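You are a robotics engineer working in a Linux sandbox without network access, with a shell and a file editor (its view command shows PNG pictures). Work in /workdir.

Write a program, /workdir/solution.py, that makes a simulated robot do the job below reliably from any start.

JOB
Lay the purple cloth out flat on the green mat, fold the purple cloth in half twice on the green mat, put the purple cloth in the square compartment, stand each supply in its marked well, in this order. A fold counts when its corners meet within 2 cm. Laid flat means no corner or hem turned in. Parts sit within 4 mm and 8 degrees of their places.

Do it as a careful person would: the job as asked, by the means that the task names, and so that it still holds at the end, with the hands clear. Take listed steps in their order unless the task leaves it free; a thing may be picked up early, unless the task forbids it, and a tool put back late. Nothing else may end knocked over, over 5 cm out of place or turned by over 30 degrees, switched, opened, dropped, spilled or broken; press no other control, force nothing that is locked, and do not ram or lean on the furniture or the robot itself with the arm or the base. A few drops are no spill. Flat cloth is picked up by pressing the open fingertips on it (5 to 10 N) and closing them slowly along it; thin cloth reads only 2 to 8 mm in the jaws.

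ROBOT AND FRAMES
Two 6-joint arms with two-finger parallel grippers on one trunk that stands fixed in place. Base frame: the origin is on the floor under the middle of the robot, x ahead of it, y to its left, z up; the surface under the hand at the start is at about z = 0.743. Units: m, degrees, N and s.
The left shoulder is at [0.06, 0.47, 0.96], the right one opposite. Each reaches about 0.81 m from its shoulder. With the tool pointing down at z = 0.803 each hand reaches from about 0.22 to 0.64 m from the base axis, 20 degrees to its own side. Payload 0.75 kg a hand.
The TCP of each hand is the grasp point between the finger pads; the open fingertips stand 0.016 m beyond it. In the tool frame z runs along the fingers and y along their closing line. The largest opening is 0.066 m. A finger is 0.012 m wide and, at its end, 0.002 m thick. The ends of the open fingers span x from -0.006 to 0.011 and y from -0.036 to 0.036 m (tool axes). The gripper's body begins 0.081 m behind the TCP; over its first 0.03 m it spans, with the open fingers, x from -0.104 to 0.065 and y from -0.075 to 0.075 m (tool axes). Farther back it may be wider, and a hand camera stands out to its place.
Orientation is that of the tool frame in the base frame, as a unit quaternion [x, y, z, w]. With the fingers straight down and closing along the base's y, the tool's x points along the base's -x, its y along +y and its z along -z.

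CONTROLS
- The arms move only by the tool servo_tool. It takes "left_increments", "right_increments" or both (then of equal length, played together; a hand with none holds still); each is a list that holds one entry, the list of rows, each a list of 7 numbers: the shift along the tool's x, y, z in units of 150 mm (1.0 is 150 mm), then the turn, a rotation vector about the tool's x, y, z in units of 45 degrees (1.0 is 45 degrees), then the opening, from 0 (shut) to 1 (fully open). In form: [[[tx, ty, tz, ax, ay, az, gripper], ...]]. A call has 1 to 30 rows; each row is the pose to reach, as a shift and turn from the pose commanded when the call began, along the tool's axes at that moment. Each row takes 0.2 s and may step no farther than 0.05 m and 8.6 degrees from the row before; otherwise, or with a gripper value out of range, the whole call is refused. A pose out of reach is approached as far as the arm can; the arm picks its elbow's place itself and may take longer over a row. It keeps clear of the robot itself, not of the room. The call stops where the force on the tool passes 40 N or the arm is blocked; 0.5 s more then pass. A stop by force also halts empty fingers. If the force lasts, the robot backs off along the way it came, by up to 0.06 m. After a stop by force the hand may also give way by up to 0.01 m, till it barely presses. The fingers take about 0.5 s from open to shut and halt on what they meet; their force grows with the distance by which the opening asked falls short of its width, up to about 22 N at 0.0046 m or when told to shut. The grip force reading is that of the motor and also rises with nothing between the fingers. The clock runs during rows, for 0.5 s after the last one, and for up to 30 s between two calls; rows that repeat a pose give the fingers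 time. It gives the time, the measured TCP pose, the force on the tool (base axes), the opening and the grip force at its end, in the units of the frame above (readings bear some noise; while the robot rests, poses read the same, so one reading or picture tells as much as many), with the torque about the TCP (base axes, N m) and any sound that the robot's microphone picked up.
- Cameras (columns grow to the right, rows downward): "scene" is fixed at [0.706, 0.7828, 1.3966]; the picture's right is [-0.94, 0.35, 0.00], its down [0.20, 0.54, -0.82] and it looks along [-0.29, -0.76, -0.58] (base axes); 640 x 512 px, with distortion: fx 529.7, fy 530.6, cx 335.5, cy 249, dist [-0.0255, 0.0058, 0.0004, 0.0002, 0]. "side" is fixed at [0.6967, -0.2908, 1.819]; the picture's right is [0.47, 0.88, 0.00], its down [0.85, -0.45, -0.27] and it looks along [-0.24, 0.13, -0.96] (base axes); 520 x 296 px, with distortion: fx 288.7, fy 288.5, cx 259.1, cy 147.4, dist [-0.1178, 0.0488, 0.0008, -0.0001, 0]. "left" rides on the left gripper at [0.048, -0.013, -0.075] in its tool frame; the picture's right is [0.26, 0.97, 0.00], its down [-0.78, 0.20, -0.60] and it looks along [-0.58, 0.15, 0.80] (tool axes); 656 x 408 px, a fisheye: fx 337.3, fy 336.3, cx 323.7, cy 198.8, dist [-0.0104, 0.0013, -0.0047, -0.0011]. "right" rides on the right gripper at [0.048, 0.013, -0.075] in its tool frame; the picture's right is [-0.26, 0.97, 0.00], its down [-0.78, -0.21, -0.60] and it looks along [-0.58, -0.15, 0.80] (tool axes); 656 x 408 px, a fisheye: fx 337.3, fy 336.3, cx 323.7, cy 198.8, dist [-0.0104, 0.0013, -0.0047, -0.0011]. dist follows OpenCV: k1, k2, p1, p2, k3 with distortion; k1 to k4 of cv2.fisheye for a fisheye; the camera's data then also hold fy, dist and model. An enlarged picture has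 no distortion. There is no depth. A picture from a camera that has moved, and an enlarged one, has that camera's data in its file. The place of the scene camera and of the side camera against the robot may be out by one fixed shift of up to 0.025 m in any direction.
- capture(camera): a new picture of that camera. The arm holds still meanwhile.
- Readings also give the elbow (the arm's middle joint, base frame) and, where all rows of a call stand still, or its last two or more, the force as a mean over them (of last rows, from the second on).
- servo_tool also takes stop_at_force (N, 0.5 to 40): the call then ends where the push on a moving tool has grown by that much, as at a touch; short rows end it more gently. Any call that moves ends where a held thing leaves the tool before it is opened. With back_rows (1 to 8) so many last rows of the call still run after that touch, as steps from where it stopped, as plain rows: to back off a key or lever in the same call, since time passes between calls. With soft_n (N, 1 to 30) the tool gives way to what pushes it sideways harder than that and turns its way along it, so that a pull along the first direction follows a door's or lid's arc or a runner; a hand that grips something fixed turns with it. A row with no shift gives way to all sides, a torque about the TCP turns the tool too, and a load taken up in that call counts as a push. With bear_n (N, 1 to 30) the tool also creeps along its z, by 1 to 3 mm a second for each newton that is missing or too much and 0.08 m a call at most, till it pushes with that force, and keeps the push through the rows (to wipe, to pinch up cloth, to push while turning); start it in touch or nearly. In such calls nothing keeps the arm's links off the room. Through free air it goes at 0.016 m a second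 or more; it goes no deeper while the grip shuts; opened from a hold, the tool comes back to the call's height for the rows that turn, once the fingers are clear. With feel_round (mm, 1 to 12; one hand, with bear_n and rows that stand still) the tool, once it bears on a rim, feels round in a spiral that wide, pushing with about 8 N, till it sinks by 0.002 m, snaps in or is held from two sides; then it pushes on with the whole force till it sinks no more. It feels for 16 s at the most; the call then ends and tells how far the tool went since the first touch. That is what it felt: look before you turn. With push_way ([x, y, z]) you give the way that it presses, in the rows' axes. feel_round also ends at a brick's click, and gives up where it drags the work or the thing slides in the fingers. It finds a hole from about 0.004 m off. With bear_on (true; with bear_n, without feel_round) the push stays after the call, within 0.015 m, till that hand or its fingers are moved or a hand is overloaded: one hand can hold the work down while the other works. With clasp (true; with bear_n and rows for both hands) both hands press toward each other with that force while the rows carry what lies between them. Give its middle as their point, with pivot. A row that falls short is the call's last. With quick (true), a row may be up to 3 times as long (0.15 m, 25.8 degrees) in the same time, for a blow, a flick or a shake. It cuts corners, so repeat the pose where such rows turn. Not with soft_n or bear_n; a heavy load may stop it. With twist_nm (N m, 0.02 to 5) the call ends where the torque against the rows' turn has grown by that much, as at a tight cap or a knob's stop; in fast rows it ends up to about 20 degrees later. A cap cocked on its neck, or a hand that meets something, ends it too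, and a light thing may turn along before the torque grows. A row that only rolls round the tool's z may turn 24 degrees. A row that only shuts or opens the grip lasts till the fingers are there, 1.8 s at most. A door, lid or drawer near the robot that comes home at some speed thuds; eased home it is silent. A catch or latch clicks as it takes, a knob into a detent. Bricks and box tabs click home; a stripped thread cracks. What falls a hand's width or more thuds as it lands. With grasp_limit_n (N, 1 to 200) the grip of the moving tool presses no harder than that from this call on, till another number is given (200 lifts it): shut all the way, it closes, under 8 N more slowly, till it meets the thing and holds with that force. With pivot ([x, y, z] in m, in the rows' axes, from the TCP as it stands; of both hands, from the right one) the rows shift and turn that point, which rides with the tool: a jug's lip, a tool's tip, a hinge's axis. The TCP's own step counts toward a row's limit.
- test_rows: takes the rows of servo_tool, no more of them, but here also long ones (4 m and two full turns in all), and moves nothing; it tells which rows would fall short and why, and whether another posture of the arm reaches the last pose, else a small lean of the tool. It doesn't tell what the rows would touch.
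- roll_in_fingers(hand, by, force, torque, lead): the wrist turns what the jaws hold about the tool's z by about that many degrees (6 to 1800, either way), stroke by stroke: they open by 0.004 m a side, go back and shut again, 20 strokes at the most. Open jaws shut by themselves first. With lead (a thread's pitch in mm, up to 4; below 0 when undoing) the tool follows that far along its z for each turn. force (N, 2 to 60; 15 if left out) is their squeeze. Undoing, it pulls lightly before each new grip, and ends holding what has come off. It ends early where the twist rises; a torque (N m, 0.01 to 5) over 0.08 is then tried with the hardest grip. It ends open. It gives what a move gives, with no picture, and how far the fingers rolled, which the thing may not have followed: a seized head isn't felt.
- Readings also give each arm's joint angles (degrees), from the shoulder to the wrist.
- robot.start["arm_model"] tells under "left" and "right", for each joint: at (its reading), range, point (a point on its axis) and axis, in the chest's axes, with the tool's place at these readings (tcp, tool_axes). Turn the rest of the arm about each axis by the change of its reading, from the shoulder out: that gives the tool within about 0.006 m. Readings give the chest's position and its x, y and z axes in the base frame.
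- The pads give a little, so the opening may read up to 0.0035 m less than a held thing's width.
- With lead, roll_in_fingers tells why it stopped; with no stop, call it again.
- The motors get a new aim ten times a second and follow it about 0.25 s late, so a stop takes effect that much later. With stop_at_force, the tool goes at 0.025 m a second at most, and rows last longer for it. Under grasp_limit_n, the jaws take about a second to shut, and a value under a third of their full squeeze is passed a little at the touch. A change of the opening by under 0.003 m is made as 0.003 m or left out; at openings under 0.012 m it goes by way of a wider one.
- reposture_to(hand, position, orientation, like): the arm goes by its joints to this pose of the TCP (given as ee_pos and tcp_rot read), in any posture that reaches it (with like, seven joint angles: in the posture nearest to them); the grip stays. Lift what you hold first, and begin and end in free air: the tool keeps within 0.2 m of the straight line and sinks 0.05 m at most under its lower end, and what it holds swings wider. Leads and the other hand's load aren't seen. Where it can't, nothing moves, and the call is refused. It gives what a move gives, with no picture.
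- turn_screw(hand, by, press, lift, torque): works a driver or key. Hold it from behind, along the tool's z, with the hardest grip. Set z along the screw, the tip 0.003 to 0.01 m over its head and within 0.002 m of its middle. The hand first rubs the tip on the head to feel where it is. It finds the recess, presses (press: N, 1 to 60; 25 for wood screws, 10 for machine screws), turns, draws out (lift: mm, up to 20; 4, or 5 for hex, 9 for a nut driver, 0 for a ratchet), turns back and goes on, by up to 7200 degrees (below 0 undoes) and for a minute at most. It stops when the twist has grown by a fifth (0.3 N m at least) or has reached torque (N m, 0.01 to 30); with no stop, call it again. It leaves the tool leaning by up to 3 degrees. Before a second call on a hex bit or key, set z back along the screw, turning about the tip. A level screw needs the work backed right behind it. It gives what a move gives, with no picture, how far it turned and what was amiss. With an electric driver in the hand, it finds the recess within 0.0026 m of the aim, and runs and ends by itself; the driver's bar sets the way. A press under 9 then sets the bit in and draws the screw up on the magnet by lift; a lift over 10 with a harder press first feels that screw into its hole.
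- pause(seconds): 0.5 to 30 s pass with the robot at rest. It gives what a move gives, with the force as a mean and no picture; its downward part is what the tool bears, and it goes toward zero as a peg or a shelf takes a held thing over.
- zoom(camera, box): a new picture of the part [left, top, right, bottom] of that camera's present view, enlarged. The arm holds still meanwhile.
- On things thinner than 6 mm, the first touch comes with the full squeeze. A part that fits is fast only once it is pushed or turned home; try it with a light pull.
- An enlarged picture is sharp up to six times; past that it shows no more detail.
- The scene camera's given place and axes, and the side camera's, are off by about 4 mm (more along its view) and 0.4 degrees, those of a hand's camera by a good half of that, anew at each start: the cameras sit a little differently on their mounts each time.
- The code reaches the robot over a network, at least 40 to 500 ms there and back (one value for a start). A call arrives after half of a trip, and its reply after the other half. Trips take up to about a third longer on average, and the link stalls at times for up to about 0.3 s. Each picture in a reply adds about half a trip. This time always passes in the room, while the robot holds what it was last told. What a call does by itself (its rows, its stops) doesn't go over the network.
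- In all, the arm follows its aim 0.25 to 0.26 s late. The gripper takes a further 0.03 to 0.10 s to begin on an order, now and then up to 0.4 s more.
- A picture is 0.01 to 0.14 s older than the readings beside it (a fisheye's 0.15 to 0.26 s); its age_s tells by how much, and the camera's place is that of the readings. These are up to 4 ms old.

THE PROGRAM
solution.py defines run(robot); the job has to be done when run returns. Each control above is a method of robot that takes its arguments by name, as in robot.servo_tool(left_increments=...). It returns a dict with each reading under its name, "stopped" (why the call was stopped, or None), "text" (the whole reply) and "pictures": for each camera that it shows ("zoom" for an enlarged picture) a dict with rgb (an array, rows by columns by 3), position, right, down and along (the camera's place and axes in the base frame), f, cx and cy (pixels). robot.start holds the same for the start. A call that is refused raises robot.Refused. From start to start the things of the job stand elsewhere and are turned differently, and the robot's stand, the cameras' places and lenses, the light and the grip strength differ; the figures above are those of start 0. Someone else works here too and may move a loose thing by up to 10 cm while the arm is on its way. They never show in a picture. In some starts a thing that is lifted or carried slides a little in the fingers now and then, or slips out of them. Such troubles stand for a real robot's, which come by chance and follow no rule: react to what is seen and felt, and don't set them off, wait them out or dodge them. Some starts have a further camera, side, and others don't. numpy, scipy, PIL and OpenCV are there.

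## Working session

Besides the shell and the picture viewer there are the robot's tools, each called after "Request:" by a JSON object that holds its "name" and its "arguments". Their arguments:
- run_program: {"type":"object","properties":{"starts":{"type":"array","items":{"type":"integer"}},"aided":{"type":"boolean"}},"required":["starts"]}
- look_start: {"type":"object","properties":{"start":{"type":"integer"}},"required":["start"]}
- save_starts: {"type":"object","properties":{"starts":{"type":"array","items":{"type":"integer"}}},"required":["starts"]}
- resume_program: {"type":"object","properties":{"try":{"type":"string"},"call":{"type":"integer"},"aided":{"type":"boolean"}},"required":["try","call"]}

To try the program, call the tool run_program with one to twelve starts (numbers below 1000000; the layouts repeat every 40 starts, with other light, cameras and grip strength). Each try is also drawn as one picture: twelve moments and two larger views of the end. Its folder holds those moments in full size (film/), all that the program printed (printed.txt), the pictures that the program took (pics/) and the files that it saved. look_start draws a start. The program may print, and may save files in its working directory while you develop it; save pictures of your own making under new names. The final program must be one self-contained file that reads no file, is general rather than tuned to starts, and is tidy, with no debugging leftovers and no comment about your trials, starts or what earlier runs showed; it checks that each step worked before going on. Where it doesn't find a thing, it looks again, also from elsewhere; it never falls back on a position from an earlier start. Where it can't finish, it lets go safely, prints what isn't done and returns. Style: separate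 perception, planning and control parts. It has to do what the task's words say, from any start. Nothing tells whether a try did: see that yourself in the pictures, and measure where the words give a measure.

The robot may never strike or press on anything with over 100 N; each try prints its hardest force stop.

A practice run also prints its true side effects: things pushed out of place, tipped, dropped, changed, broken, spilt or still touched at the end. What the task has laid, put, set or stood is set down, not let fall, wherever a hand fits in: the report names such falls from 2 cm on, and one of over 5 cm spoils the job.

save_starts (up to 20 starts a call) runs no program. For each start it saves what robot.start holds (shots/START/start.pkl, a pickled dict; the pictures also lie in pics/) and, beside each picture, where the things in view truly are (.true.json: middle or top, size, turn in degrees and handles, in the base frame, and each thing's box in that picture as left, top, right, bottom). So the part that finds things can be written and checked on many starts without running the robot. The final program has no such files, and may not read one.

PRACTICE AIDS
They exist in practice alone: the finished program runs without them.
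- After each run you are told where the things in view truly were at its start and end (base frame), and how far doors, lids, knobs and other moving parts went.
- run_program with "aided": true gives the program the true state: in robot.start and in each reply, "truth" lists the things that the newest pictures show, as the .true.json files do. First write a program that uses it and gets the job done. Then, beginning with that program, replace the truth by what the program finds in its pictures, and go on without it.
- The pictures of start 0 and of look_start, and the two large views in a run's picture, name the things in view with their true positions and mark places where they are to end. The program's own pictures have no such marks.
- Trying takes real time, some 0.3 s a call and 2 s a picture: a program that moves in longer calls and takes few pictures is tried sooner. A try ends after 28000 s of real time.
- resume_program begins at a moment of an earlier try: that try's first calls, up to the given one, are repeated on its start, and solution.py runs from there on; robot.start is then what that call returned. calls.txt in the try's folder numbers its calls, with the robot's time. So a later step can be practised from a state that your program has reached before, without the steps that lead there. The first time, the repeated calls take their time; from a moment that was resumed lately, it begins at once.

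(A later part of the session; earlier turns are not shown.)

```bash
cd /workdir/dev/src; cat 70_calibrate.py 75_cloth_moves.py 77_cloth_steps.py
```

```text
# ======================================================================================
# Control: calibration on the mat
# ======================================================================================

# Fingertip poses for sighting the mat: ahead of its middle, outward, up, yaw toward the inside, tilt.
SIGHTING_POSES = ((-0.10, 0.17, 0.20, 25, 0), (-0.10, 0.15, 0.09, 10, 0), (0.06, 0.17, 0.09, 85, 0),
                  (0.02, 0.13, 0.06, 50, 30), (-0.09, 0.17, 0.07, 75, 10))


def locate_mat(rig):
    """Fix the table frame on the mat and correct the fixed cameras; gives the mat's middle."""
    for camera in rig.fixed * 2:
        found = find_mat(rig.look(camera))
        if found:
            break
    else:
        raise Setback("the green mat was not found")
    mat, yaw = found
    rig.set_frame(nudge(np.array([0, 0, 0, 0, 0, -math.radians(yaw)]), mat))
    for camera in rig.fixed:
        view = rig.look_at(camera, at_height(box_corners(mat, MAT_HALF + 0.03), MAT_Z))
        sighting = sight_on_mat(view, mat, view.eye, twist_prior(0.03, 1.0))
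        if sighting:
            rig.camera_fix[camera] = nudge(sighting[0], view.eye)
    return mat


def refine_arm(arm, view, reading, mat, use_grid=True):
    """Let the mat in a hand's picture refine that arm's model; False if the mat was not made out."""
    view.pose = arm.correction(reading) @ view.nominal
    sighting = sight_on_mat(view, mat, reading[:3, 3], arm.certainty(reading), use_grid)
    if sighting:
        arm.learn(reading, *sighting)
        view.pose = arm.correction(reading) @ view.nominal
    return bool(sighting)


def calibrate_arms(rig, mat):
    """Sight the mat's border from several postures, then its grid, then the hand's own fingers."""
    shots = {h: [] for h in HANDS}
    for count, (ahead, outward, up, yaw, tilt) in enumerate(SIGHTING_POSES * 2):
        if count >= len(SIGHTING_POSES) and min(map(len, shots.values())) >= 4:
            break
        rig.go({h: [rig.arms[h].reaching(mat + [ahead, outward * SIDE[h], up], -yaw * SIDE[h], tilt)] for h in HANDS},
               opening=(0.06, 0.04)[count % 2], rest=True)
        for h in HANDS:
            view = rig.look(h)
            if refine_arm(rig.arms[h], view, rig.reading(h), mat, use_grid=False):
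                shots[h].append((view, rig.reading(h), rig.gap(h)))
    for h, arm in rig.arms.items():
        if sum(refine_arm(arm, view, reading, mat) for view, reading, _ in shots[h]) < 2:
            raise Setback(f"the {h} hand's camera could not make out the mat")
        for view, reading, _ in shots[h]:  #D
            view.pose = arm.correction(reading) @ view.nominal  #D
            q = sight_on_mat(view, mat, reading[:3, 3], arm.certainty(reading))  #D
            if q is None or length(q[0][:3]) > 0.0006: say("CAL", h, q and q[0] * [1000, 1000, 1000, 57, 57, 57])  #D
        for view, _, _ in shots[h]:
            view.pose = view.nominal
        arm.tip = pose(TIP - camera_seat(shots[h]))
        say("seat", h, (TIP - arm.tip[:3, 3]) * 1000, "droop", np.degrees(rig.droop[h]).round(2))  #D
# ======================================================================================
# Control: handling the cloth
# ======================================================================================

PRESS_FORCE = 8.0
GATHERED_GAP = 0.008
TAUT_FORCE = 3.5
FINGER_STEP = {1: 0.00045, 2: 0.0013, 4: 0.002}


def survey(rig, centre, half=MAT_HALF + 0.04, hands=HANDS, z=MAT_Z + 0.002):
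    """The cloth's silhouette round a place; without the overhead camera the hands' cameras help out."""
    views = [rig.look_at(camera, at_height(box_corners(centre, half), MAT_Z)) for camera in rig.fixed]
    if "side" not in rig.fixed:
        aside = 0.16 + 0.10 * (len(hands) - 1)
        rig.go({h: [rig.arms[h].reaching(centre + [-0.03, aside * SIDE[h], 0.36], -90 * SIDE[h])] for h in hands},
               opening=FULL_OPENING, rest=True)
        views += [rig.look(h) for h in hands]
    shape = Silhouette(views, centre, z=z)
    if not shape.found:
        raise Setback("the purple cloth was not found")
    return shape


def travel(rig, holds, **options):
    """Pass through a list of holds in free air."""
    holds = [reachable(rig.arms, hold) for hold in holds]
    rig.go({h: [hold[h] for hold in holds] for h in holds[0]}, **options)


def touch(rig, hold, force):
    """Come to rest just above the poses, then press the fingertips on the table."""
    rig.settle(reachable(rig.arms, moved(hold, UP * 0.012)), 0.0015, 2)
    rig.follow({h: [shifted(t, UP * 0.004), shifted(t, rig.give(h, -UP * force / 2))] for h, t in hold.items()})
    say("  first force", [rig.force(h).round(1) for h in hold])  #D
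    for _ in range(2):
        excess = {h: rig.force(h) - UP * force for h in hold}
        shifts = {h: rig.give(h, 0.6 * np.clip(f, -7, 7)) for h, f in excess.items() if length(f / [4, 4, 2]) > 1}
        if shifts:
            rig.push(shifts)
    say("  force", err(rig, hold), [rig.force(h).round(1) for h in hold], "level", [round(float(rig.tips(h)[2, 1]) * 57.3, 1) for h in hold])  #D


def stroke(rig, courses, widths):
    """Move the jaws through the widths while the pressing hands go through the matching poses."""
    rig.work({h: [twist_between(poses[0], t) for t in poses[1:]] for h, poses in courses.items()}, widths[1:])


def nip_edge(rig, nips, shape):
    """Check the cloth's edge from close by and nip it; gives the hold, or None if the cloth is no longer there."""
    widths = np.linspace(max(nip.bite for nip in nips.values()) + 0.008, GATHERED_GAP, 7)
    hover = {h: astride(nip, widths[0], FINGER_STEP[nip.layers]) for h, nip in nips.items()}
    travel(rig, [moved(hover, UP * 0.09), moved(hover, UP * 0.035)], opening=widths[0], rest=True)
    aimed = {}
    for h, nip in nips.items():
        view = rig.look(h)
        if not shape.agrees_with(view, nip.tips[:3, 3]):
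            say("RES DISAGREE", h)  #D
            return None
        offset = edge_offset(view, nip.tips[:3, 3] + UP * 0.002 * nip.layers, nip.way)
        say("  edge", h, offset and mm(offset))  #D
        aimed[h] = nip._replace(tips=shifted(nip.tips, nip.way * np.clip(offset or 0.0, -0.015, 0.015 / nip.layers ** 3)))
    courses = {h: [astride(nip, w, FINGER_STEP[nip.layers]) for w in widths] for h, nip in aimed.items()}
    touch(rig, {h: poses[0] for h, poses in courses.items()}, PRESS_FORCE)
    stroke(rig, courses, widths)
    rig.push({h: [nip.way * 0.003 + rig.give(h, UP * PRESS_FORCE * ease) for ease in (0.3, 0.5, 0.7, 1.0)]
              for h, nip in nips.items()}, [GATHERED_GAP, 0.0])
    return closed(aimed)


def release(rig, hold, opening=0.012):
    """Open the jaws a little and rise, which leaves the flaps standing where they are."""
    rig.grip(hold, opening)
    travel(rig, [moved(hold, UP * 0.035)], pace=0.02)


def let_go(rig, hold, outward, opening=0.026):
    """Open the jaws while moving on just above the table, so that the flaps in them are laid outward."""
    holds = [reachable(rig.arms, moved(hold, outward * d)) for d in (0.004, 0.008, 0.013, 0.022, 0.036)]
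    rig.follow({h: [step[h] for step in holds] for h in hold}, np.array([0.3, 0.6, 1.0]) * opening)


def put_back(rig, hold, nips):
    """Give up a hold where it was taken."""
    back = {h: shifted(t, UP * 0.005 - nips[h].way * 0.006) for h, t in hold.items()}
    travel(rig, [back], pace=0.02)
    release(rig, back)
    park(rig)


def pick_up(rig, nips, shape, least_gap=EMPTY_GAP):
    """A hold with cloth in every hand, which is lifted a little; or else None, with the hands parked."""
    hold = nips and nip_edge(rig, nips, shape)
    if not hold:
        park(rig)
        return None
    travel(rig, [moved(hold, UP * 0.04)], opening=0.0, pace=0.014)
    nipped(rig, nips)  #D
    if all(rig.gap(h) > least_gap for h in hold):
        return hold
    put_back(rig, hold, nips)
    return None


def sweep(rig, spots, beyond=0.012):
    """Pin the cloth inside each spot with one fingertip and stroke it flat with the other."""
    for nips in sweep_turns(rig.arms, spots):
        widths = np.linspace(0.003, min(max(nip.bite for nip in nips.values()) + beyond, 0.064), 8)
        rises = np.minimum(widths / 20, 0.001)
        courses = {h: [shifted(astride(nip, w, -rise), UP * rise / 2) for w, rise in zip(widths, rises)]
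                   for h, nip in nips.items()}
        first, last = ({h: poses[k] for h, poses in courses.items()} for k in (0, -1))
        travel(rig, [moved(first, UP * 0.08), moved(first, UP * 0.012)], opening=widths[0], rest=True)
        touch(rig, first, 7.0)
        stroke(rig, courses, widths)
        park(rig, list(nips))


def tension(rig):
    line = unit(rig.place("left") - rig.place("right"))
    return line @ (rig.force("right") - rig.force("left")) / 2


def stretch(rig, hold, widest=0.36):
    """Draw the hands apart until the cloth between them is just taut; gives the width gained."""
    extra = 0.0
    while tension(rig) < TAUT_FORCE and length(line_of(hold)) + extra < widest and holding(rig, hold):
        extra += 0.016
        travel(rig, [widened(hold, extra)])
    say("RES  taut", round(length(line_of(hold)) + extra, 3), round(tension(rig), 1), [rig.gap(h) for h in hold])  #D
    return min(extra - np.clip(0.002 * (tension(rig) - 1.5), 0.0, 0.02), widest - length(line_of(hold)))


def trail(rig, hand, mat):
    """Let the cloth hang from one hand, then draw it along the mat so that its lowest corner trails."""
    arm, side = rig.arms[hand], SIDE[hand]
    near, far = max(mat[0] - 0.17, 0.27), min(mat[0] + 0.19, 0.63)
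    places = [at_height(rig.place(hand), max(rig.place(hand)[2] - MAT_Z, 0.10)), at_height(mat, 0.46),
              [near, mat[1] - 0.02 - 0.17 * side, 0.48], [near + 0.05, mat[1] + 0.02 * side, 0.32],
              [far - 0.02, mat[1] + 0.18 * side, 0.035], [far, mat[1] + 0.19 * side, 0.008]]
    poses = [arm.reaching(np.add(place, UP * MAT_Z), -50 * side) for place in places]
    rig.go({hand: poses})
    let_go(rig, {hand: poses[-1]}, heading(35 * side))
    park(rig)


def spread(rig, hold, yaws, mat, aside):
    """Let the cloth hang taut between the hands and draw it down on the mat toward the robot."""
    drop, way = CLOTH_SIDE - FLAP, heading(180.0)
    last = work_centre(mat) + [FLAP - CLOTH_SIDE / 2, aside, 0.006]
    run = min(drop + 0.11, FARTHEST_HANG - last[0])
    start, first = middle_of(hold) + UP * 0.08, last - way * run + UP * (drop + 0.04)
    extra = max(0.23 - length(line_of(hold)), 0.0)
    rise = [widened(squared_up(rig.arms, hold, yaws, start + share * (first - start) + UP * lift, share), share * extra)
            for share, lift in ((0.5, 0.12), (1.0, 0.0))]
    travel(rig, [moved(hold, UP * 0.08)] + rise)
    end = moved(widened(rise[-1], stretch(rig, rise[-1])), last - first)
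    travel(rig, draping(end, way, drop, run))
    say("laid", err(rig, end), round(tension(rig), 1), [rig.gap(h) for h in hold])  #D
    let_go(rig, end, way)
    park(rig)


def iron(rig, shape, centre):
    """Press on two corners with shut fingers and drag the open cloth to a place, which also smooths it."""
    corners, inset = shape.quadrangle(), 0.02
    away = -1.0 if shape.centre[0] > centre[0] - 0.002 else 1.0
    starts = {}
    for h, (own, opposite, other) in zip(HANDS, ((0, 3, 1), (1, 2, 0)) if away < 0 else ((3, 0, 2), (2, 1, 3))):
        inward = unit(corners[opposite] - corners[own])
        edge = shape.entry(corners[own] + inset * unit(corners[other] - corners[own]), inward)
        starts[h] = at_height(edge + 0.012 * inward, MAT_Z)
    x = np.mean([start[0] for start in starts.values()])
    x += away * max(away * (centre[0] - x) + CLOTH_SIDE / 2 - 0.01, 0.018)
    width = max(length(starts["left"] - starts["right"]) + 0.002, CLOTH_SIDE - 2 * inset + 0.008)
    shifts = {h: np.array([x, centre[1] + SIDE[h] * width / 2, MAT_Z]) - starts[h] for h in HANDS}
    hold = {}
    for h, arm in rig.arms.items():
        for back in np.arange(0.0, 0.2, 0.005):
            place = starts[h] + shifts[h] + [-away * back, 0.0, 0.0]
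            tips = arm.reaching(place, None if away > 0 else -10 * SIDE[h])
            hold[h] = shifted(tips, -shifts[h])
            if length(tips[:3, 3] - place) < 0.001:
                break
    hold = reachable(rig.arms, hold)
    travel(rig, [moved(hold, UP * 0.08), moved(hold, UP * 0.012)], opening=0.0, rest=True)
    touch(rig, hold, 5.0)
    rig.push({h: np.outer(np.linspace(0, 1, 7)[1:], shifts[h]) for h in HANDS})
    park(rig)


def slide(rig, shape, goal, swing):
    """Press on the folded cloth with the right hand's open fingers and slide it to a place, turning it."""
    arm, start = rig.arms["right"], at_height(shape.centre, MAT_Z + 0.003)
    farther = max(start, at_height(goal, start[2]), key=lambda point: length(point - arm.shoulder))
    hold = {"right": pose(start, arm.reaching(farther)[:3, :3])}
    travel(rig, [moved(hold, UP * 0.08), moved(hold, UP * 0.02)], opening=0.06, rest=True)
    touch(rig, hold, 7.0)
    twist = np.append(at_height(goal, start[2]) - start, UP * math.radians(swing))
    rig.work({"right": np.outer(np.linspace(0, 1, 11)[1:], twist)})
    say("  slid", rig.force("right"), mm(rig.place("right") - at_height(goal, MAT_Z)))  #D
    park(rig, ["right"])


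def fold_over(rig, hold, way, hem, insets, layers):
    """Drag the far end of the held cloth to `hem`, then carry the held end over along `way` and lay it there.

    `insets` tells how far from its corner each hand holds, for the hands that go by the corners.
    """
    sense = np.sign(np.cross(UP, way) @ line_of(hold))
    swing = wrap(bearing(way) + 90 * sense - bearing(line_of(hold)))
    end = placed(hold, hem - way * FLAP, swing)
    stages = [moved(hold, UP * 0.07)] + [moved(end, UP * up - way * back) for back, up in ((0.19, 0.18), (0.14, 0.135))]
    for back, up, reach in ((0.065, 0.07, 0.06), (0.028, 0.038, 0.028)):
        travel(rig, stages + [moved(end, UP * up - way * back)], pace=0.025, rest=True)
        if not holding(rig, hold):
            raise Setback("the cloth slipped from the fingers")
        stages, views, line = [], {h: rig.look(h) for h in HANDS}, unit(line_of(end))
        z = MAT_Z + 0.002 * layers
        ahead = {h: edge_offset(views[h], at_height(end[h][:3, 3] + way * FLAP, z), -way, reach) for h in HANDS}
        seen = [a for a in ahead.values() if a is not None] or [0.0]
        goal = {h: shifted(end[h], -way * (seen[0] if ahead[h] is None else ahead[h])) for h in HANDS}
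        corners = {h: corner_ahead(views[h], at_height(rig.place(h), z), way, SIDE[h] * line) for h in insets}
        aside = [(c - end[h][:3, 3]) @ line - SIDE[h] * insets[h] for h, c in corners.items() if c is not None]
        say("RES look", {h[0]: a and mm(a) for h, a in ahead.items()}, mm(aside), "corner err", [c is not None and mm(min(c - true_corners(), key=lambda v: length(v * [1, 1, 3]))) for c in corners.values()])  #D
        swing = wrap(bearing(line_of(goal)) - bearing(line))
        end = placed(end, middle_of(goal) + line * np.clip((aside or [0.0])[0], -reach, reach), swing)
        way = heading(bearing(way) + swing)
    end = moved(end, UP * (0.002 + 0.004 * layers))
    travel(rig, [moved(end, UP * 0.012 - way * 0.006), end], pace=0.02, rest=True)
    stacked(rig, "laid %s" % err(rig, end), way, True)  #D
    release(rig, end)
    park(rig)
    stacked(rig, "released", way)  #D
    sweep(rig, [(at_height(t[:3, 3] + way * FLAP, MAT_Z + 0.001 * layers), -way, SWEEP_BITE) for t in end.values()])
    stacked(rig, "swept", way)  #D


def drag_into(rig, hold, compartment, flap):
    """Draw the folded cloth by its crease over the compartment's wall and lay it on the floor."""
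    tips, way = hold["right"], -compartment[:3, 1]
    end = compartment[:3, 3] + way * (CLOTH_SIDE / 4 - flap)
    end += compartment[:3, 0] * VARIANT["aside"]  #D
    wall = end - way * (COMPARTMENT_HALF + CLOTH_SIDE / 4 - flap)
    places = [at_height(wall - way * 0.03, RIM_Z + 0.016), at_height(wall + way * 0.03, RIM_Z + 0.016),
              end - way * 0.06 + UP * 0.016, end + UP * 0.01]
    holds = [{"right": pose(place, tips[:3, :3])} for place in places]
    travel(rig, holds, pace=0.02, rest=True)
    stacked(rig, "dragged", way)  #D
    release(rig, holds[-1], 0.022)
    sweep(rig, [(end + way * flap, -way, flap + 0.03)], beyond=-0.008)
# ======================================================================================
# Control: the cloth's steps of the job
# ======================================================================================


def fetch_heap(rig, mat, bite):
    """Bring the cloth from beside the mat onto it."""
    centre = mat + [0.08, 0.35, 0.0]
    shape = survey(rig, centre, 0.24, ["left"], MAT_Z)
    angles = shape.angles(0.02)
    for index in sorted(shape.tips(), key=lambda k: angles[k] / 2000 + 0.3 * shape.outline[k, 1]
                        - length(shape.outline[k] - shape.centre)):
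        nips = single_nip(rig.arms, shape, index, bite, ["left"], TABLE_Z)
        if nips:
            break
    draw(shape, closed(nips), "heap")  #D
    if not pick_up(rig, nips, shape):
        return False
    rig.go({"left": [rig.arms["left"].reaching(at_height(shape.centre + [0.02, -0.05], MAT_Z + 0.44))]})
    trail(rig, "left", mat)
    return True


def smooth_out(rig, shape, mat):
    """Sweep and drag the open cloth in turn until it lies flat; gives its last silhouette."""
    for count in range(5):
        draw(shape, {}, "smooth%d" % count, [s[0] for s in rough_spots(shape, (0, 1) if count == 0 else ())])  #D
        if count % 2:
            iron(rig, shape, work_centre(mat))
        else:
            sweep(rig, rough_spots(shape, (0, 1) if count == 0 else ()))
        worst, shape = np.max(shape.faults()), survey(rig, mat)
        say("RES   smoothed", count, mm(shape.faults()), mm(shape.sides()), "open", SPY.truth["purple cloth"]["lies_open"], mm(SPY.truth["purple cloth"]["top_z"] - MAT_Z), mm(true_corners()[:, 2] - MAT_Z))  #D
        if is_flat(shape, mat, 0.0005 * count) or (count == 2 and np.max(shape.faults()) > max(worst - 0.002, 0.011)):
            break
    return shape


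def lay_flat(rig, mat):
    last_move, last_area, misses = "trail", 0.0, 0
    for count in range(14):
        shape = survey(rig, mat)
        report("RES %d after %s: area %.2f" % (count, last_move, shape.area / CLOTH_SIDE ** 2))  #D
        if shape.area > 0.8 * CLOTH_SIDE ** 2: say("RES   faults", mm(shape.faults()), mm(shape.sides()))  #D
        if is_open(shape) and not misses:
            shape = smooth_out(rig, shape, mat)
            if is_flat(shape, mat, 0.002):
                draw(shape, {}, "flat")  #D
                return shape
        bite = NIP_BITE + 0.002 + 0.008 * (misses % 4)
        plans = ((move, spots, double_nip(rig.arms, shape, spots, bite))
                 for move, spots in unfolding_moves(shape, last_move, last_area, bite - 0.002)[misses // 2:])
        move, spots, (nips, yaws) = next((plan for plan in plans if plan[2]), ("trail", None, (None, None)))
        nips = nips or next(filter(None, (single_nip(rig.arms, shape, k, bite) for k in farthest_pair(shape))), None)
        draw(shape, closed(nips), move)  #D
        hold = pick_up(rig, nips, shape)
        if not hold:
            misses += 1
            continue
        last_move, last_area, misses = move, shape.area, 0
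        if yaws:
            overhang = abs(max(spots, key=lambda spot: shape.along(*spot)[1])[1])
            spread(rig, hold, yaws, mat, 0.0 if move == "hem" else -0.012 - 0.4 * overhang)
        else:
            trail(rig, *hold, mat)
    raise Setback("the cloth could not be laid flat")


def curl_corner(rig, shape, mat):
    """Bend up the edge at the far right corner, so that the fingers get under both layers for the second fold."""
    for _ in range(3):
        nips = {"right": end_options(rig.arms["right"], shape.quadrangle(), 2, 1, VARIANT["curl_inset"])[0][1]}
        hold = pick_up(rig, nips, shape)
        if hold:
            put_back(rig, hold, nips)
        shape = survey(rig, mat)
        report("RES curled"); draw(shape, {}, "curled")  #D
        if hold:
            break
    return shape


def first_fold(rig, shape, mat):
    """Fold the near hem over to the far one; gives the new silhouette."""
    if shape.quadrangle()[:2, 0].min() < NEAREST_NIP:
        iron(rig, shape, np.array([NEAREST_NIP + CLOTH_SIDE / 2 + 0.008, shape.centre[1]]))
        shape = survey(rig, mat)
    shape = curl_corner(rig, shape, mat)
    for _ in range(4):
        corners = shape.quadrangle()
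        hold = pick_up(rig, best_pair(rig.arms, [end_options(rig.arms["left"], corners, 0, 1),
                                                 end_options(rig.arms["right"], corners, 1, 0, CURL_ROOM)]), shape)
        if hold:
            hem = np.array([max(0.475, mat[0] - 0.005), mat[1] + 0.008, MAT_Z])
            fold_over(rig, hold, heading(-14.0), hem, {"left": CORNER_INSET, "right": CURL_ROOM - 0.004}, 1)
            return survey(rig, mat)
        shape = survey(rig, mat)
    raise Setback("the cloth's hem could not be picked up")


def second_fold(rig, shape, mat):
    """Fold the right end over to the left one; gives the new silhouette."""
    for _ in range(5):
        corners = shape.quadrangle()
        nips = second_fold_nips(rig.arms, corners)
        hold = pick_up(rig, nips, shape)
        if hold and both_layers(rig, hold, nips):
            way = unit(at_height(corners[0] + corners[3] - corners[1] - corners[2], 0.0))
            end = at_height((corners[0] + corners[3]) / 2, MAT_Z)
            fold_over(rig, hold, way, end - way * (end[1] - mat[1] - 0.005) / way[1], {"right": CORNER_INSET}, 2)
            return survey(rig, mat)
        if hold:
            put_back(rig, hold, nips)
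        shape = survey(rig, mat)
    raise Setback("both layers of the cloth could not be picked up")


def stow_cloth(rig, shape, mat):
    """Slide the folded cloth in front of the compartment and draw it in; gives its silhouette there."""
    for _ in range(6):
        compartment = survey_case(rig, mat) @ pose(COMPARTMENT)
        before = np.clip(carry(compartment, [0.0, 0.255, 0.0])[:2], mat[:2] - MAT_HALF + 0.1, mat[:2] + MAT_HALF - 0.1)
        corners = shape.quadrangle()
        swing = turn_between(corners, compartment)
        if abs(swing) > 5 or (np.abs(shape.centre - before) > [0.012, 0.025]).any():
            slide(rig, shape, before, swing)
            stacked(rig, "slid", heading(-90.0))  #D
        else:
            bite = VARIANT["bite"]
            options = end_options(rig.arms["right"], corners, 1, 2, shape.sides()[1] / 2 + VARIANT["aside"], bite=bite, layers=4)
            hold = pick_up(rig, {"right": options[0][1]}, shape)
            if hold:
                drag_into(rig, hold, compartment, bite - 0.004)
                return survey(rig, compartment[:3, 3], 0.16, ["right"])
        shape = survey(rig, mat)
    raise Setback("the folded cloth could not be picked up")
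```

```bash
cd /workdir/dev/src; cat 35_supply_view.py 55_supply_plan.py 80_supply_moves.py
```

```text
# ======================================================================================
# Perception: the supplies and the case
# ======================================================================================

# A supply is a cylinder or the ball. `ends` are the radii of its top and foot, `cap` is the height of the part that
# has the top's colour, and `well` the place of its marked well along the case's row of wells.
Supply = collections.namedtuple("Supply", "name radius height ends cap top side well")
BALL = Supply("foam ball", 0.022, 0.044, (0.022, 0.022), 0.0, "white", "white", 0.0808)
SUPPLIES = (Supply("glue pot", 0.016, 0.042, (0.0152, 0.0159), 0.013, "yellow", "white", -0.0823),
            Supply("pin tube", 0.010, 0.048, (0.0098, 0.0098), 0.010, "white", "blue", -0.0433),
            Supply("ribbon roll", 0.019, 0.030, (0.0185, 0.0187), 0.002, "red", "red", -0.0043),
            Supply("thread bobbin", 0.0125, 0.040, (0.0121, 0.0124), 0.004, "wood", "gold", 0.0369), BALL)

# Where a supply is: its middle, and the unit vector from its foot to its top.
Stance = collections.namedtuple("Stance", "centre axis")

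RIM_Z = TABLE_Z + 0.024
WELL_DEPTH = 0.016
WELL_PLAY = 0.0008
COMPARTMENT = np.array([0.153, 0.0, -0.019])
COMPARTMENT_HALF = 0.104


def carried(move, stance):
    return Stance(carry(move, stance.centre), move[:3, :3] @ stance.axis)


def ramp(values, none, full):
    return np.clip((values - none) / (full - none), 0.0, 1.0)


def supply_colours(view):
    """From 0 to 1, how much each pixel has each colour of the supplies, and the robot's dark grey."""
    red, blue, bright = view.tints()
    warmth, grain = red - blue, view.pixel_size(view.on_plane(view.size * [0.5, 0.3], MAT_Z + 0.04))
    ring = cv2.morphologyEx(np.pad(disc(min(0.0055 / grain, 30)), 1), cv2.MORPH_GRADIENT, disc(1))
    wood = (red > 0.03) & (red < 0.55) & (blue < -0.12)
    return {"red": ramp(red, 0.35, 0.6) * ramp(np.abs(blue), 0.45, 0.3),
            "blue": ramp(warmth, 0.0, -0.25) * ramp(blue, -0.08, 0.04) * ramp(red, 0.05, -0.05),
            "white": ramp(warmth, 0.48, 0.15) * ramp(red, -0.2, -0.1) * ramp(blue, 0.2, 0.1) * ramp(bright, 70, 110),
            "yellow": wood * ramp(blue, -0.4, -0.85) * ramp(bright, 80, 130),
            "gold": wood * ramp(warmth, 0.3, 0.9) * ramp(warmth, 1.9, 1.5) * ramp(bright, 200, 150),
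            "wood": wood,
            "dot": morph(bright < 0.8 * cv2.erode(wood * bright, ring), cv2.MORPH_DILATE, 0.002 / grain),
            "grey": morph((np.abs(red) < 0.25) & (np.abs(blue) < 0.25) & (bright < 95), cv2.MORPH_OPEN, 4)}


class Figure:
    """Points on a supply that a camera would see, for one stance or an array of stances."""

    def __init__(self, supply, stance, eye):
        self.supply = supply
        self.centre, self.axis = (np.asarray(v)[..., None, :] for v in stance)
        self.radius, self.half, self.ends = supply.radius, supply.height / 2, supply.ends
        to_eye = eye - self.centre
        if supply is BALL:
            self.axis, self.half = unit(to_eye), 0.0
            self.radius = supply.radius / np.sqrt(1 - np.minimum(supply.radius / length(to_eye), 0.9) ** 2)
            self.ends = (self.radius, self.radius)
        self.aside = unit(np.cross(self.axis, to_eye + [1e-5, 0.0, 0.0]))
        self.front = np.cross(self.aside, self.axis)
        self.above, self.before = (to_eye * self.axis).sum(-1), (to_eye * self.front).sum(-1)
        self.limb = np.arccos(self.radius / np.maximum(self.before, self.radius))

    def points(self, angles, radii, heights):
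        angles, radii, heights = (v[..., None] for v in np.broadcast_arrays(angles, radii, heights))
        return self.centre + radii * (np.cos(angles) * self.front + np.sin(angles) * self.aside) + heights * self.axis

    def outline(self, count, margin=0.0):
        """A loop round the figure: an arc of each end, and the two flanks."""
        arc, flank, parts = np.linspace(-1, 1, count), np.linspace(1, -1, count // 4 + 2)[1:-1], []
        for end, radius in zip((1, -1), self.ends):
            facing = end * self.above > self.half
            parts.append(self.points(np.where(facing, np.pi - end * arc * (np.pi - self.limb), end * arc * self.limb),
                                     radius + margin, end * (self.half + margin / 2)))
            parts.append(self.points(end * self.limb, self.radius + margin, end * flank * self.half))
        return np.concatenate(parts, -2)

    def patches(self):
        """(colour, points, apparent size) of each part of the surface."""
        spiral, lattice = np.arange(10), np.linspace(0.1, 0.9, 9)
        found = []
        for end, colour in ((1, self.supply.top), (-1, self.supply.side)):
            size = np.pi * self.radius * np.maximum(end * self.above - self.half, 0.0)
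            found.append((colour, self.points(2.4 * spiral, self.radius * np.sqrt((spiral + 2) / 15), end * self.half), size))
            if self.supply.top == "wood":
                found.append(("dot", self.points([0.0], 0.0, end * self.half), 2 * size))
        neck = self.half - self.supply.cap
        for colour, low, high in ((self.supply.side, -self.half, neck), (self.supply.top, neck, self.half)):
            points = self.points(self.limb * 0.5 * (np.arange(9) % 3 - 1), 0.92 * self.radius, low + lattice * (high - low))
            found.append((colour, points, 2 * (high - low) * np.maximum(self.before - self.radius, 0.0)))
        return found


def likeness(sights, supply, stances):
    """From 0 to 1, how well (view, colours) pairs show the supply's colours at each stance and not around it."""
    totals, weights = collections.defaultdict(lambda: 0.03), collections.defaultdict(lambda: 0.1)
    for view, colours in sights:
        figure = Figure(supply, stances, view.eye)
        around, patches = view.project(figure.outline(8, 0.004)), figure.patches()
        whole = sum(size[..., 0] for _, _, size in patches) + 1e-9
        for colour, points, size in patches:
            pixels, share = view.project(points), size[..., 0] / whole
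            inside = sample(colours[colour], pixels, 0.0)
            outside = 0.0 if colour == "wood" else sample(colours[colour], around, 0.0).mean(-1)
            totals[colour] += share * (inside.mean(-1) - outside)
            weights[colour] += share * np.maximum(inside, 1 - sample(colours["grey"], pixels, 1.0)).mean(-1)
    return np.exp(np.mean([np.log(np.maximum(totals[c] / weights[c], 0.02)) for c in totals], 0))


def resting(supply, places, axes, ground):
    """The stances of a supply that rests at each of the places with each of the axes."""
    places, axes = np.repeat(places, len(axes), 0), np.tile(axes, (len(places), 1))
    rise = np.where(np.abs(axes[:, 2]) > 0.5, supply.height / 2, supply.radius)
    return Stance(np.column_stack([places, ground(places) + rise]), axes)


def find_supply(sights, supply, places, ground):
    """The stance, standing or lying near one of the places, that the views bear out; or None."""
    places = places[np.argsort(-likeness(sights, supply, resting(supply, places, [UP], ground)))[:120]]
    found = []
    for axes in ([UP], heading(np.arange(0, 360, 15)))[:1 if supply is BALL else 2]:
        coarse = resting(supply, places, axes, ground)
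        best = likeness(sights, supply, coarse).argmax()
        turned = turn(np.outer(np.radians([0, 6, -6, 12, -12]), UP)) @ coarse.axis[best]
        fine = resting(supply, Grid(coarse.centre[best], 0.008, 0.001).xy.reshape(-1, 2), turned, ground)
        scores = likeness(sights, supply, fine)
        top = scores > scores.max() - 0.02
        found.append((scores.max() - 0.06 * bool(found), Stance(fine.centre[top].mean(0), unit(fine.axis[top].mean(0)))))
    score, stance = max(found, key=lambda entry: entry[0])
    find_supply.scores = [round(float(s), 2) for s, _ in found]  #D
    return stance if score > 0.4 else None


def fit_supply(view, supply, stance, prior, reaches=(0.004, 0.002, 0.001), lowest=0.0):
    """The stance refined on the supply's outline above `lowest`, and the share of that outline that fits."""
    twist, level = np.zeros(6), np.log(view.rgb + 25)
    for reach in reaches:
        move = nudge(twist, stance.centre)
        figure = Figure(supply, carried(move, stance), view.eye)
        points = figure.outline(60)
        pixels = view.project(points)
        runs = np.roll(pixels, -1, 0) - np.roll(pixels, 1, 0)
        normals, points = across(unit(runs)), carry(np.linalg.inv(move), points)
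        edges, contrast = snap(level, pixels, normals, max(reach / view.pixel_size(stance.centre), 2.0))
        on_end = np.abs((points - stance.centre) @ stance.axis) > figure.half - 0.001
        extent = length(runs) / 8 * on_end * (points[:, 2] > lowest) * view.shows(edges, 4)
        weights = np.sqrt(extent) * (contrast > 0.03)

        def misfit(trial):
            return ((view.project(carry(nudge(trial, stance.centre), points)) - edges) * normals).sum(1) * weights

        twist, _, rest = robust_fit(misfit, prior, (reach * 1500, reach * 700), twist)
    share = extent[np.abs(rest) < 2.0 * weights].sum() / (extent.sum() + 1e-9)
    return carried(nudge(twist, stance.centre), stance), share


def is_seated(view, supply, case):
    """Whether a hand's picture shows the supply upright on the floor of its well."""
    seat = Stance(well_of(case, supply) + UP * (supply.height / 2 - WELL_DEPTH), UP)
    stance, share = fit_supply(view, supply, seat, twist_prior(0.003, 2.0), lowest=RIM_Z)
    is_seated.fit = (mm(stance.centre - seat.centre), round(tilt_of(stance.axis)), round(float(share), 2))  #D
    return share > 0.6 and length(stance.centre - seat.centre) < 0.0045 and tilt_of(stance.axis) < 8


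def well_of(case, supply):
    return carry(case, [0.0, supply.well, 0.0])


def find_case(views, centre, half, supplies=SUPPLIES, yaw=0.0):
    """The pose of the middle of the case's row of wells, going by the given supplies' empty wells; or None."""
    grid, spokes = Grid(centre, half, 0.002), heading(np.arange(0, 360, 30))[:, :2]
    levels = [view.from_above(np.log(blur(view.rgb[..., 0], 0.8) + 10), at_height(grid.xy, RIM_Z), np.nan) for view in views]

    def beside(image, offset):
        return np.roll(image, -np.round(offset[1::-1] / grid.step).astype(int), (0, 1))

    roundness = {}
    for s in supplies:
        steps = [[beside(level, d * (s.radius + 0.004)) - beside(level, d * (s.radius - 0.002)) for d in spokes] for level in levels]
        roundness[s] = np.clip(np.nan_to_num(steps) / 0.25, -1, 1).mean(1).max(0)
    found = []
    for swing in range(-40, 41, 2):
        score = np.mean([beside(roundness[s], s.well * heading(yaw + swing + 90)) for s in supplies], 0)
        place = at_height(grid.xy.reshape(-1, 2)[blur(score, 0.7).argmax()], RIM_Z)
        found.append((score.max() - abs(swing) / 1000, pose(place, turn(UP * math.radians(yaw + swing)))))
    score, case = max(found, key=lambda entry: entry[0])
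    find_case.score = round(float(score), 2)  #D
    return case if score > 0.65 else None


def fit_wells(view, case, supplies, held=None, reaches=(0.004, 0.0015)):
    """The case's pose refined on the rims of empty wells, and how many whole rims' worth of them fit.

    `held` is the supply in the hand and its stance.
    """
    covered = np.zeros(view.rgb.shape[:2], np.uint8)
    if held:
        cv2.fillPoly(covered, [view.project(Figure(*held, view.eye).outline(24, 0.0012)).astype(np.int32)], 1)
    spokes = np.tile(heading(np.arange(0, 360, 5)), (len(supplies), 1))
    rims = np.vstack([well_of(case, s) + spokes[:72] * (s.radius + WELL_PLAY) for s in supplies])
    wood, level = supply_colours(view)["wood"], np.sqrt(view.rgb[..., 0] + 5)
    twist, pivot = np.zeros(6), rims.mean(0)
    prior = np.diag(np.array([0.004, 0.004, 0.0003, 1e-4, 1e-4, 0.03]) ** -2.0)
    for reach in reaches:
        points = carry(nudge(twist, pivot), rims)
        pixels = view.project(points)
        normals = across(unit(view.project(points + 0.0002 * np.cross(UP, spokes)) - pixels))
        edges, rise = snap(level, pixels, normals, max(reach / view.pixel_size(pivot), 2.0))
        good = view.shows(edges, 4) & (rise > 0.2) & (sample(wood, edges + 4 * normals) > 0.5)
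        good &= np.maximum(sample(covered, edges), sample(covered, pixels)) < 0.5

        def misfit(trial):
            return ((view.project(carry(nudge(trial, pivot), rims)) - edges) * normals).sum(1) * good

        twist, _, rest = robust_fit(misfit, prior, (reach * 1000, reach * 500), twist)
    return nudge(twist, pivot) @ case, (good & (np.abs(rest) < 1.0)).sum() / 72
# ======================================================================================
# Planning: grasps on the supplies and their ways
# ======================================================================================

RIGHTING_TILT = 48.0


def ground_under(places, mat):
    return np.where((np.abs(places[..., :2] - mat[:2]) < MAT_HALF).all(-1), MAT_Z, TABLE_Z)


def handover_place(mat):
    """The place on the mat where the left hand stands a supply for the right one."""
    return np.array([max(mat[0] - 0.16, 0.33), 0.0, MAT_Z])


def is_standing(stance):
    return tilt_of(stance.axis) < 45


def grip_point(supply, stance):
    """Where the fingertips hold a supply from above: high enough to stay over the rim of its well."""
    if not is_standing(stance):
        return stance.centre - UP * 0.006
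    depth = 0.026 if supply is BALL else min(0.018, supply.height - WELL_DEPTH - 0.003)
    return stance.centre + stance.axis * (supply.height / 2 - depth)


def grasp_from_above(arm, supply, stance, others, liked_yaw):
    """The fingertip pose with the most room between the other supplies and the least turn; or None."""
    point, options = grip_point(supply, stance), []
    yaws = liked_yaw + np.arange(-180, 180, 10) if is_standing(stance) else bearing(stance.axis) + np.array([0, 180])
    for yaw in yaws:
        tips = arm.level_pose(point, yaw)
        if tips is not None:
            fingers = point + np.outer([-1, 1], tips[:3, 1]) * (supply.radius + 0.016)
            room = min([length((fingers - other.centre)[:, :2]).min() - s.radius for s, other in others.items()] + [0.025])
            options.append((abs(wrap(yaw - liked_yaw)) / 30 + tilt_of(tips[:3, 2]) / 10 - 400 * room, tips))
    return min(options, key=lambda option: option[0])[1] if options else None


def righting_grasp(arm, stance, mat):
    """The slanting grasp from which a supply that lies on the mat can be stood up; or None."""
    axes = tool_axes(bearing(-stance.axis), RIGHTING_TILT)
    tips = pose(stance.centre + 0.008 * axes[:, 2], axes)
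    return tips if (np.abs(stance.centre - mat)[:2] < MAT_HALF - 0.02).all() and arm.manages(tips) else None


def pose_to_place(arm, grip, centre, liked_yaw, upright=True):
    """A fingertip pose that has the supply, held with this stance in the fingertips' frame, at a place; or None."""
    axes = tool_axes()
    if upright:
        axis = axes @ grip.axis
        axes = turn(unit(np.cross(axis, UP)) * math.acos(np.clip(axis[2], -1, 1))) @ axes
    for extra in sorted(range(-180, 180, 10), key=abs):
        turned = turn(UP * math.radians(liked_yaw + extra)) @ axes
        tips = pose(centre - turned @ grip.centre, turned)
        if arm.manages(tips):
            return tips
    return None


def carrying_height(supply, start, end, others):
    """How far to lift a supply on its way: little, unless it has to pass over another one."""
    way = np.linspace(start, end, 60)
    close = any(length((way - other.centre)[:, :2]).min() < supply.radius + s.radius + 0.008 for s, other in others.items())
    return 0.058 if close else 0.028


def way_into_well(supply, level, case, lean):
    """Poses that dip the foot's edge into the well, draw it to the wall and right it there.

    `level` is the pose with the supply upright and its foot level with the rim.
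    """
    side = case[:3, 0]
    edge = well_of(case, supply) + side * supply.radius
    steps = ((0.003, -0.003, 1.0), (0.003, 0.0, 1.0), (0.002, 0.003, 1.0), (-0.001, 0.004, 1.0), (-0.0015, 0.005, 0.6),
             (-0.001, 0.006, 0.3), (-0.0005, 0.008, 0.0))
    return [nudge(np.append(-side * back * bool(lean) - UP * depth, np.cross(UP, side) * math.radians(lean * share)), edge) @ level
            for back, depth, share in steps]
# ======================================================================================
# Control: handling the supplies
# ======================================================================================

RESTING_PRIOR = np.diag(np.array([0.004, 0.004, 0.0015, 0.005, 0.005, 0.1]) ** -2.0)
GRIP_PRIOR = np.diag(np.array([0.003, 0.001, 0.003, 0.01, 0.08, 0.01]) ** -2.0)
LIKED_YAW = {"left": -50.0, "right": 90.0}


def views_of(rig, hand, centre, half):
    """Ever more views of a part of the table: first the fixed cameras', then the hand's from two sides."""
    views = [rig.look_at(camera, at_height(box_corners(centre, half), MAT_Z)) for camera in rig.fixed]
    if "side" in rig.fixed:
        yield views
    for side in (SIDE[hand], -SIDE[hand]):
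        above = at_height(centre, MAT_Z + 0.22) + [0.0, 0.1 * side, 0.0]
        rig.go({hand: [rig.arms[hand].reaching(above, -90 * side)]}, opening=FULL_OPENING, rest=True)
        views.append(rig.look(hand))
        park(rig, [hand])
        yield views


def survey_case(rig, mat, empty=SUPPLIES, last=None):
    """The case's pose, searched for beside the mat or round where it last was."""
    centre, half, yaw = (mat + [-0.1, -0.37, 0.0], 0.24, 0.0) if last is None else (last[:3, 3], 0.22, bearing(last[:3, 0]))
    for views in views_of(rig, "right", centre, half):
        case = find_case(views, centre, half, empty, yaw)
        if case is not None:
            say("RES case", find_case.score, case_error(case))  #D
            return case
    raise Setback("the case's wells were not found")


def survey_supplies(rig, mat, wanted):
    """The stances of those of the wanted supplies that are found on the mat or to its left."""
    found, centre, half = {}, mat + [-0.05, 0.39, 0.0], np.array([0.24, 0.26])
    for views in views_of(rig, "left", centre, half):
        sights = [(view, supply_colours(view)) for view in views]
        for supply in (s for s in wanted if s not in found):
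            places = Grid(centre, half, 0.005).xy.reshape(-1, 2)
            for other in found.values():
                places = places[length(places - other.centre[:2]) > 0.025]
            stance = find_supply(sights, supply, places, lambda xy: ground_under(xy, mat))
            say("RES survey", supply.name, find_supply.scores, stance and mm(stance.centre - true_centre(supply)))  #D
            if stance:
                found[supply] = stance
        if len(found) == len(wanted):
            break
    return found


def sight_supply(rig, hand, supply, near, mat):
    """The stance of a resting supply from the picture of the hand that hovers by it."""
    view = rig.look(hand)
    places = Grid(near, 0.11, 0.004).xy.reshape(-1, 2)
    stance = find_supply([(view, supply_colours(view))], supply, places, lambda xy: ground_under(xy, mat))
    if stance is None:
        raise Setback(f"the {supply.name} is no longer where it was")
    fitted, share = fit_supply(view, supply, stance, RESTING_PRIOR)
    say("  sight", hand, supply.name, find_supply.scores, round(share, 2), mm(fitted.centre - true_centre(supply)), "moved", mm(fitted.centre - near))  #D
    return fitted if share > 0.6 else stance


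def check_grip(rig, hand, supply):
    if not 2 * supply.radius - 0.011 < rig.gap(hand) < 2 * supply.radius + 0.003:
        raise Setback(f"the {supply.name} is not in the fingers")


def sight_grip(rig, hand, supply, grip, view):
    """The held supply's stance in the fingertips' frame."""
    check_grip(rig, hand, supply)
    if supply is BALL:
        return grip
    tips = rig.tips(hand)
    axes = np.kron(np.eye(2), tips[:3, :3])
    for reaches in ((0.003, 0.0015, 0.001), (0.009, 0.005, 0.003, 0.001)):
        stance, share = fit_supply(view, supply, carried(tips, grip), axes @ GRIP_PRIOR @ axes.T, reaches)
        say("  grip", round(share, 2), (carried(np.linalg.inv(tips), stance).centre * 1000).round(1), round(tilt_of(stance.axis), 1), "err", mm(stance.centre - true_centre(supply)), true_tilt(supply), rig.gap(hand))  #D
        if share > 0.7:
            return carried(np.linalg.inv(tips), stance)
    return grip


def take_supply(rig, hand, supply, stance, others, mat):
    """Hover over a supply until it is seen under the fingers, then grasp it; gives its stance in their frame."""
    arm, opening = rig.arms[hand], min(2 * supply.radius + 0.022, FULL_OPENING)
    expected = None
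    for _ in range(4):
        tips = None if is_standing(stance) else righting_grasp(arm, stance, mat)
        tips = grasp_from_above(arm, supply, stance, others, LIKED_YAW[hand]) if tips is None else tips
        if tips is None:
            raise Setback(f"the {supply.name} is out of reach")
        hover = pose(at_height(tips[:3, 3], max(MAT_Z + 0.066, stance.centre[2] + 0.04)), tips[:3, :3])
        if expected and length(stance.centre - expected.centre) < 0.008 and stance.axis @ expected.axis > 0.9:
            rig.go({hand: [shifted(hover, -UP * 0.008), tips]}, pace=0.02, rest=True)
            rig.settle({hand: tips}, 0.0015, 1)
            rig.grip([hand], [0.0] * 3, grasp_limit_n=5 if supply is BALL else 18)
            check_grip(rig, hand, supply)
            grip = carried(np.linalg.inv(rig.tips(hand)), stance)
            return Stance(grip.centre * [1, 0, 1], unit(grip.axis * [1, 0, 1]))
        rig.go({hand: ([] if expected else [shifted(hover, UP * 0.05)]) + [hover]}, opening=opening, rest=True)
        expected, stance = stance, sight_supply(rig, hand, supply, stance.centre, mat)
    raise Setback(f"the {supply.name} could not be made out")


def open_and_rise(rig, hand, supply):
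    width = 2 * supply.radius
    rig.grip([hand], [width + 0.004, width + 0.004, min(width + 0.02, FULL_OPENING)], grasp_limit_n=200)
    tips = rig.tips(hand)
    rig.go({hand: [shifted(tips, -0.04 * tips[:3, 2])]}, pace=0.02, rest=True)


def move_onto_mat(rig, hand, supply, grip, others, mat):
    """Stand the held supply at the hand-over place, or else lay it where it can be stood up; gives its stance."""
    arm, start, place = rig.arms[hand], rig.tips(hand), handover_place(mat)
    upright = abs(grip.axis[2]) > 0.5
    if abs(grip.axis[2]) < 0.9:
        place = place + [0.0, 0.12 * SIDE[hand], 0.0]
    yaw = LIKED_YAW[hand] if abs(grip.axis[2]) >= 0.9 else arm.azimuth(place) + 90 * np.sign(
        wrap(yaw_and_lean(start[:3, :3])[0] - arm.azimuth(start[:3, 3])))
    centre = place + UP * (supply.height / 2 if upright else supply.radius)
    end = pose_to_place(arm, grip, centre, yaw, upright)
    if end is None:
        raise Setback(f"the {supply.name} cannot be set down")
    lift = carrying_height(supply, start[:3, 3], place, others)
    rig.go({hand: [shifted(start, UP * lift), shifted(end, UP * (lift + max(start[2, 3] - end[2, 3], 0.0))),
                   shifted(end, UP * 0.012)]}, pace=0.03, rest=True)
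    grip = sight_grip(rig, hand, supply, grip, rig.look(hand))
    better = pose_to_place(arm, grip, centre, yaw, upright)
    rig.go({hand: [shifted(end if better is None else better, -UP * 0.0005)]}, pace=0.005, rest=True)
    stance = carried(rig.tips(hand), grip)
    open_and_rise(rig, hand, supply)
    park(rig, [hand])
    return stance


def sight_well(rig, supply, grip, case, empty):
    """Carry the supply low along the compartment to beside its well, and refine the case's pose from there."""
    arm = rig.arms["right"]
    for count in range(3):
        offsets = [[0.065, 0.17, 0.015]] * (count == 0) + [[0.062, supply.well + 0.005, 0.015]]
        poses = [pose_to_place(arm, grip, carry(case, offset) + UP * supply.height / 2, bearing(case[:3, 1])) for offset in offsets]
        if any(tips is None for tips in poses):
            break
        rig.go({"right": poses}, pace=0.03, rest=True)
        check_grip(rig, "right", supply)
        view = rig.look("right")
        fitted, rims = fit_wells(view, case, [supply], (supply, carried(rig.tips("right"), grip)), (0.006, 0.003, 0.0015))
        say("  side look", round(rims, 2), case_error(case), case_error(fitted))  #D
        if rims > 0.6:
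            return fitted
        around = at_height(box_corners(case[:3, 3], 0.22), MAT_Z)
        case = find_case([view] + [rig.look_at(c, around) for c in rig.fixed], case[:3, 3], 0.22, empty, bearing(case[:3, 0]))
        if case is None:
            break
    raise Setback(f"the well of the {supply.name} was not found")


def stand_in_well(rig, supply, grip, case, empty):
    """Put the supply in the right hand into its well; gives the case's pose as last seen."""
    hand, arm = "right", rig.arms["right"]

    def level_with_rim():
        tips = pose_to_place(arm, grip, well_of(case, supply) + UP * supply.height / 2, bearing(case[:3, 1]))
        if tips is None:
            raise Setback(f"the well of the {supply.name} is out of reach")
        return tips

    rig.go({hand: [shifted(rig.tips(hand), UP * 0.03)]}, rest=True)
    grip = sight_grip(rig, hand, supply, grip, rig.look(hand))
    case = sight_well(rig, supply, grip, case, empty)
    for _ in range(4):
        rig.go({hand: [shifted(level_with_rim(), UP * 0.015 + case[:3, 1] * 0.004)]}, pace=0.02, rest=True)
        view = rig.look(hand)
        grip = sight_grip(rig, hand, supply, grip, view)
        fitted, rims = fit_wells(view, case, [supply], (supply, carried(rig.tips(hand), grip)), (0.003, 0.0015))
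        say("  near look", round(rims, 2), ((well_of(fitted, supply) - well_of(case, supply)) * 1000).round(1))  #D
        case = fitted if rims > 0.2 else case
        level = level_with_rim()
        way = way_into_well(supply, level, case, 0.0 if supply is BALL else VARIANT["lean"])
        rig.settle({hand: way[0]}, 0.0006)
        rig.go({hand: way[1:]}, pace=0.003, rest=True)
        view, tips = rig.look(hand), rig.tips(hand)
        expected = carried(tips, grip)
        axes = np.kron(np.eye(2), tips[:3, :3])
        stance, share = fit_supply(view, supply, expected, axes @ GRIP_PRIOR @ axes.T, (0.006, 0.003, 0.001), RIM_Z + 0.004)
        stance = stance if share > 0.6 and supply is not BALL else expected
        depth = RIM_Z + supply.height / 2 - stance.centre[2]
        say("RES entered", supply.name, VARIANT["lean"], "depth", mm(depth), "tilt", round(tilt_of(stance.axis)), round(share, 2), "true", mm(RIM_Z + supply.height / 2 - true_centre(supply)[2]), true_tilt(supply), rig.force(hand).round(), err(rig, {hand: way[-1]}), case_error(case))  #D
        if depth > 0.004 and tilt_of(stance.axis) < 12:
            rig.go({hand: [shifted(level, -UP * (WELL_DEPTH - 0.001))]}, pace=0.004, rest=True)
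            open_and_rise(rig, hand, supply)
            return case
        rig.go({hand: [shifted(tips, UP * 0.02)]}, pace=0.02)
    raise Setback(f"the {supply.name} would not go into its well")


def stow_supply(rig, supply, stance, others, case, empty, mat):
    """Bring a supply to its well by way of the mat; gives the case's pose as last seen."""
    for _ in range(5):
        hand = "right" if stance.centre[1] < 0.03 and rig.arms["right"].manages(pose(stance.centre, tool_axes(90, 12))) else "left"
        grip = take_supply(rig, hand, supply, stance, others, mat)
        if hand == "right" and grip.axis[2] < -0.9:
            case = stand_in_well(rig, supply, grip, case, empty)
            seated = is_seated(rig.look(hand), supply, case)
            say("RES seated", supply.name, seated, is_seated.fit, "true", seat_error(supply), true_tilt(supply))  #D
            park(rig, [hand])
            if seated:
                return case
            break
        stance = move_onto_mat(rig, hand, supply, grip, others, mat)
    raise Setback(f"the {supply.name} does not stand in its well")
```

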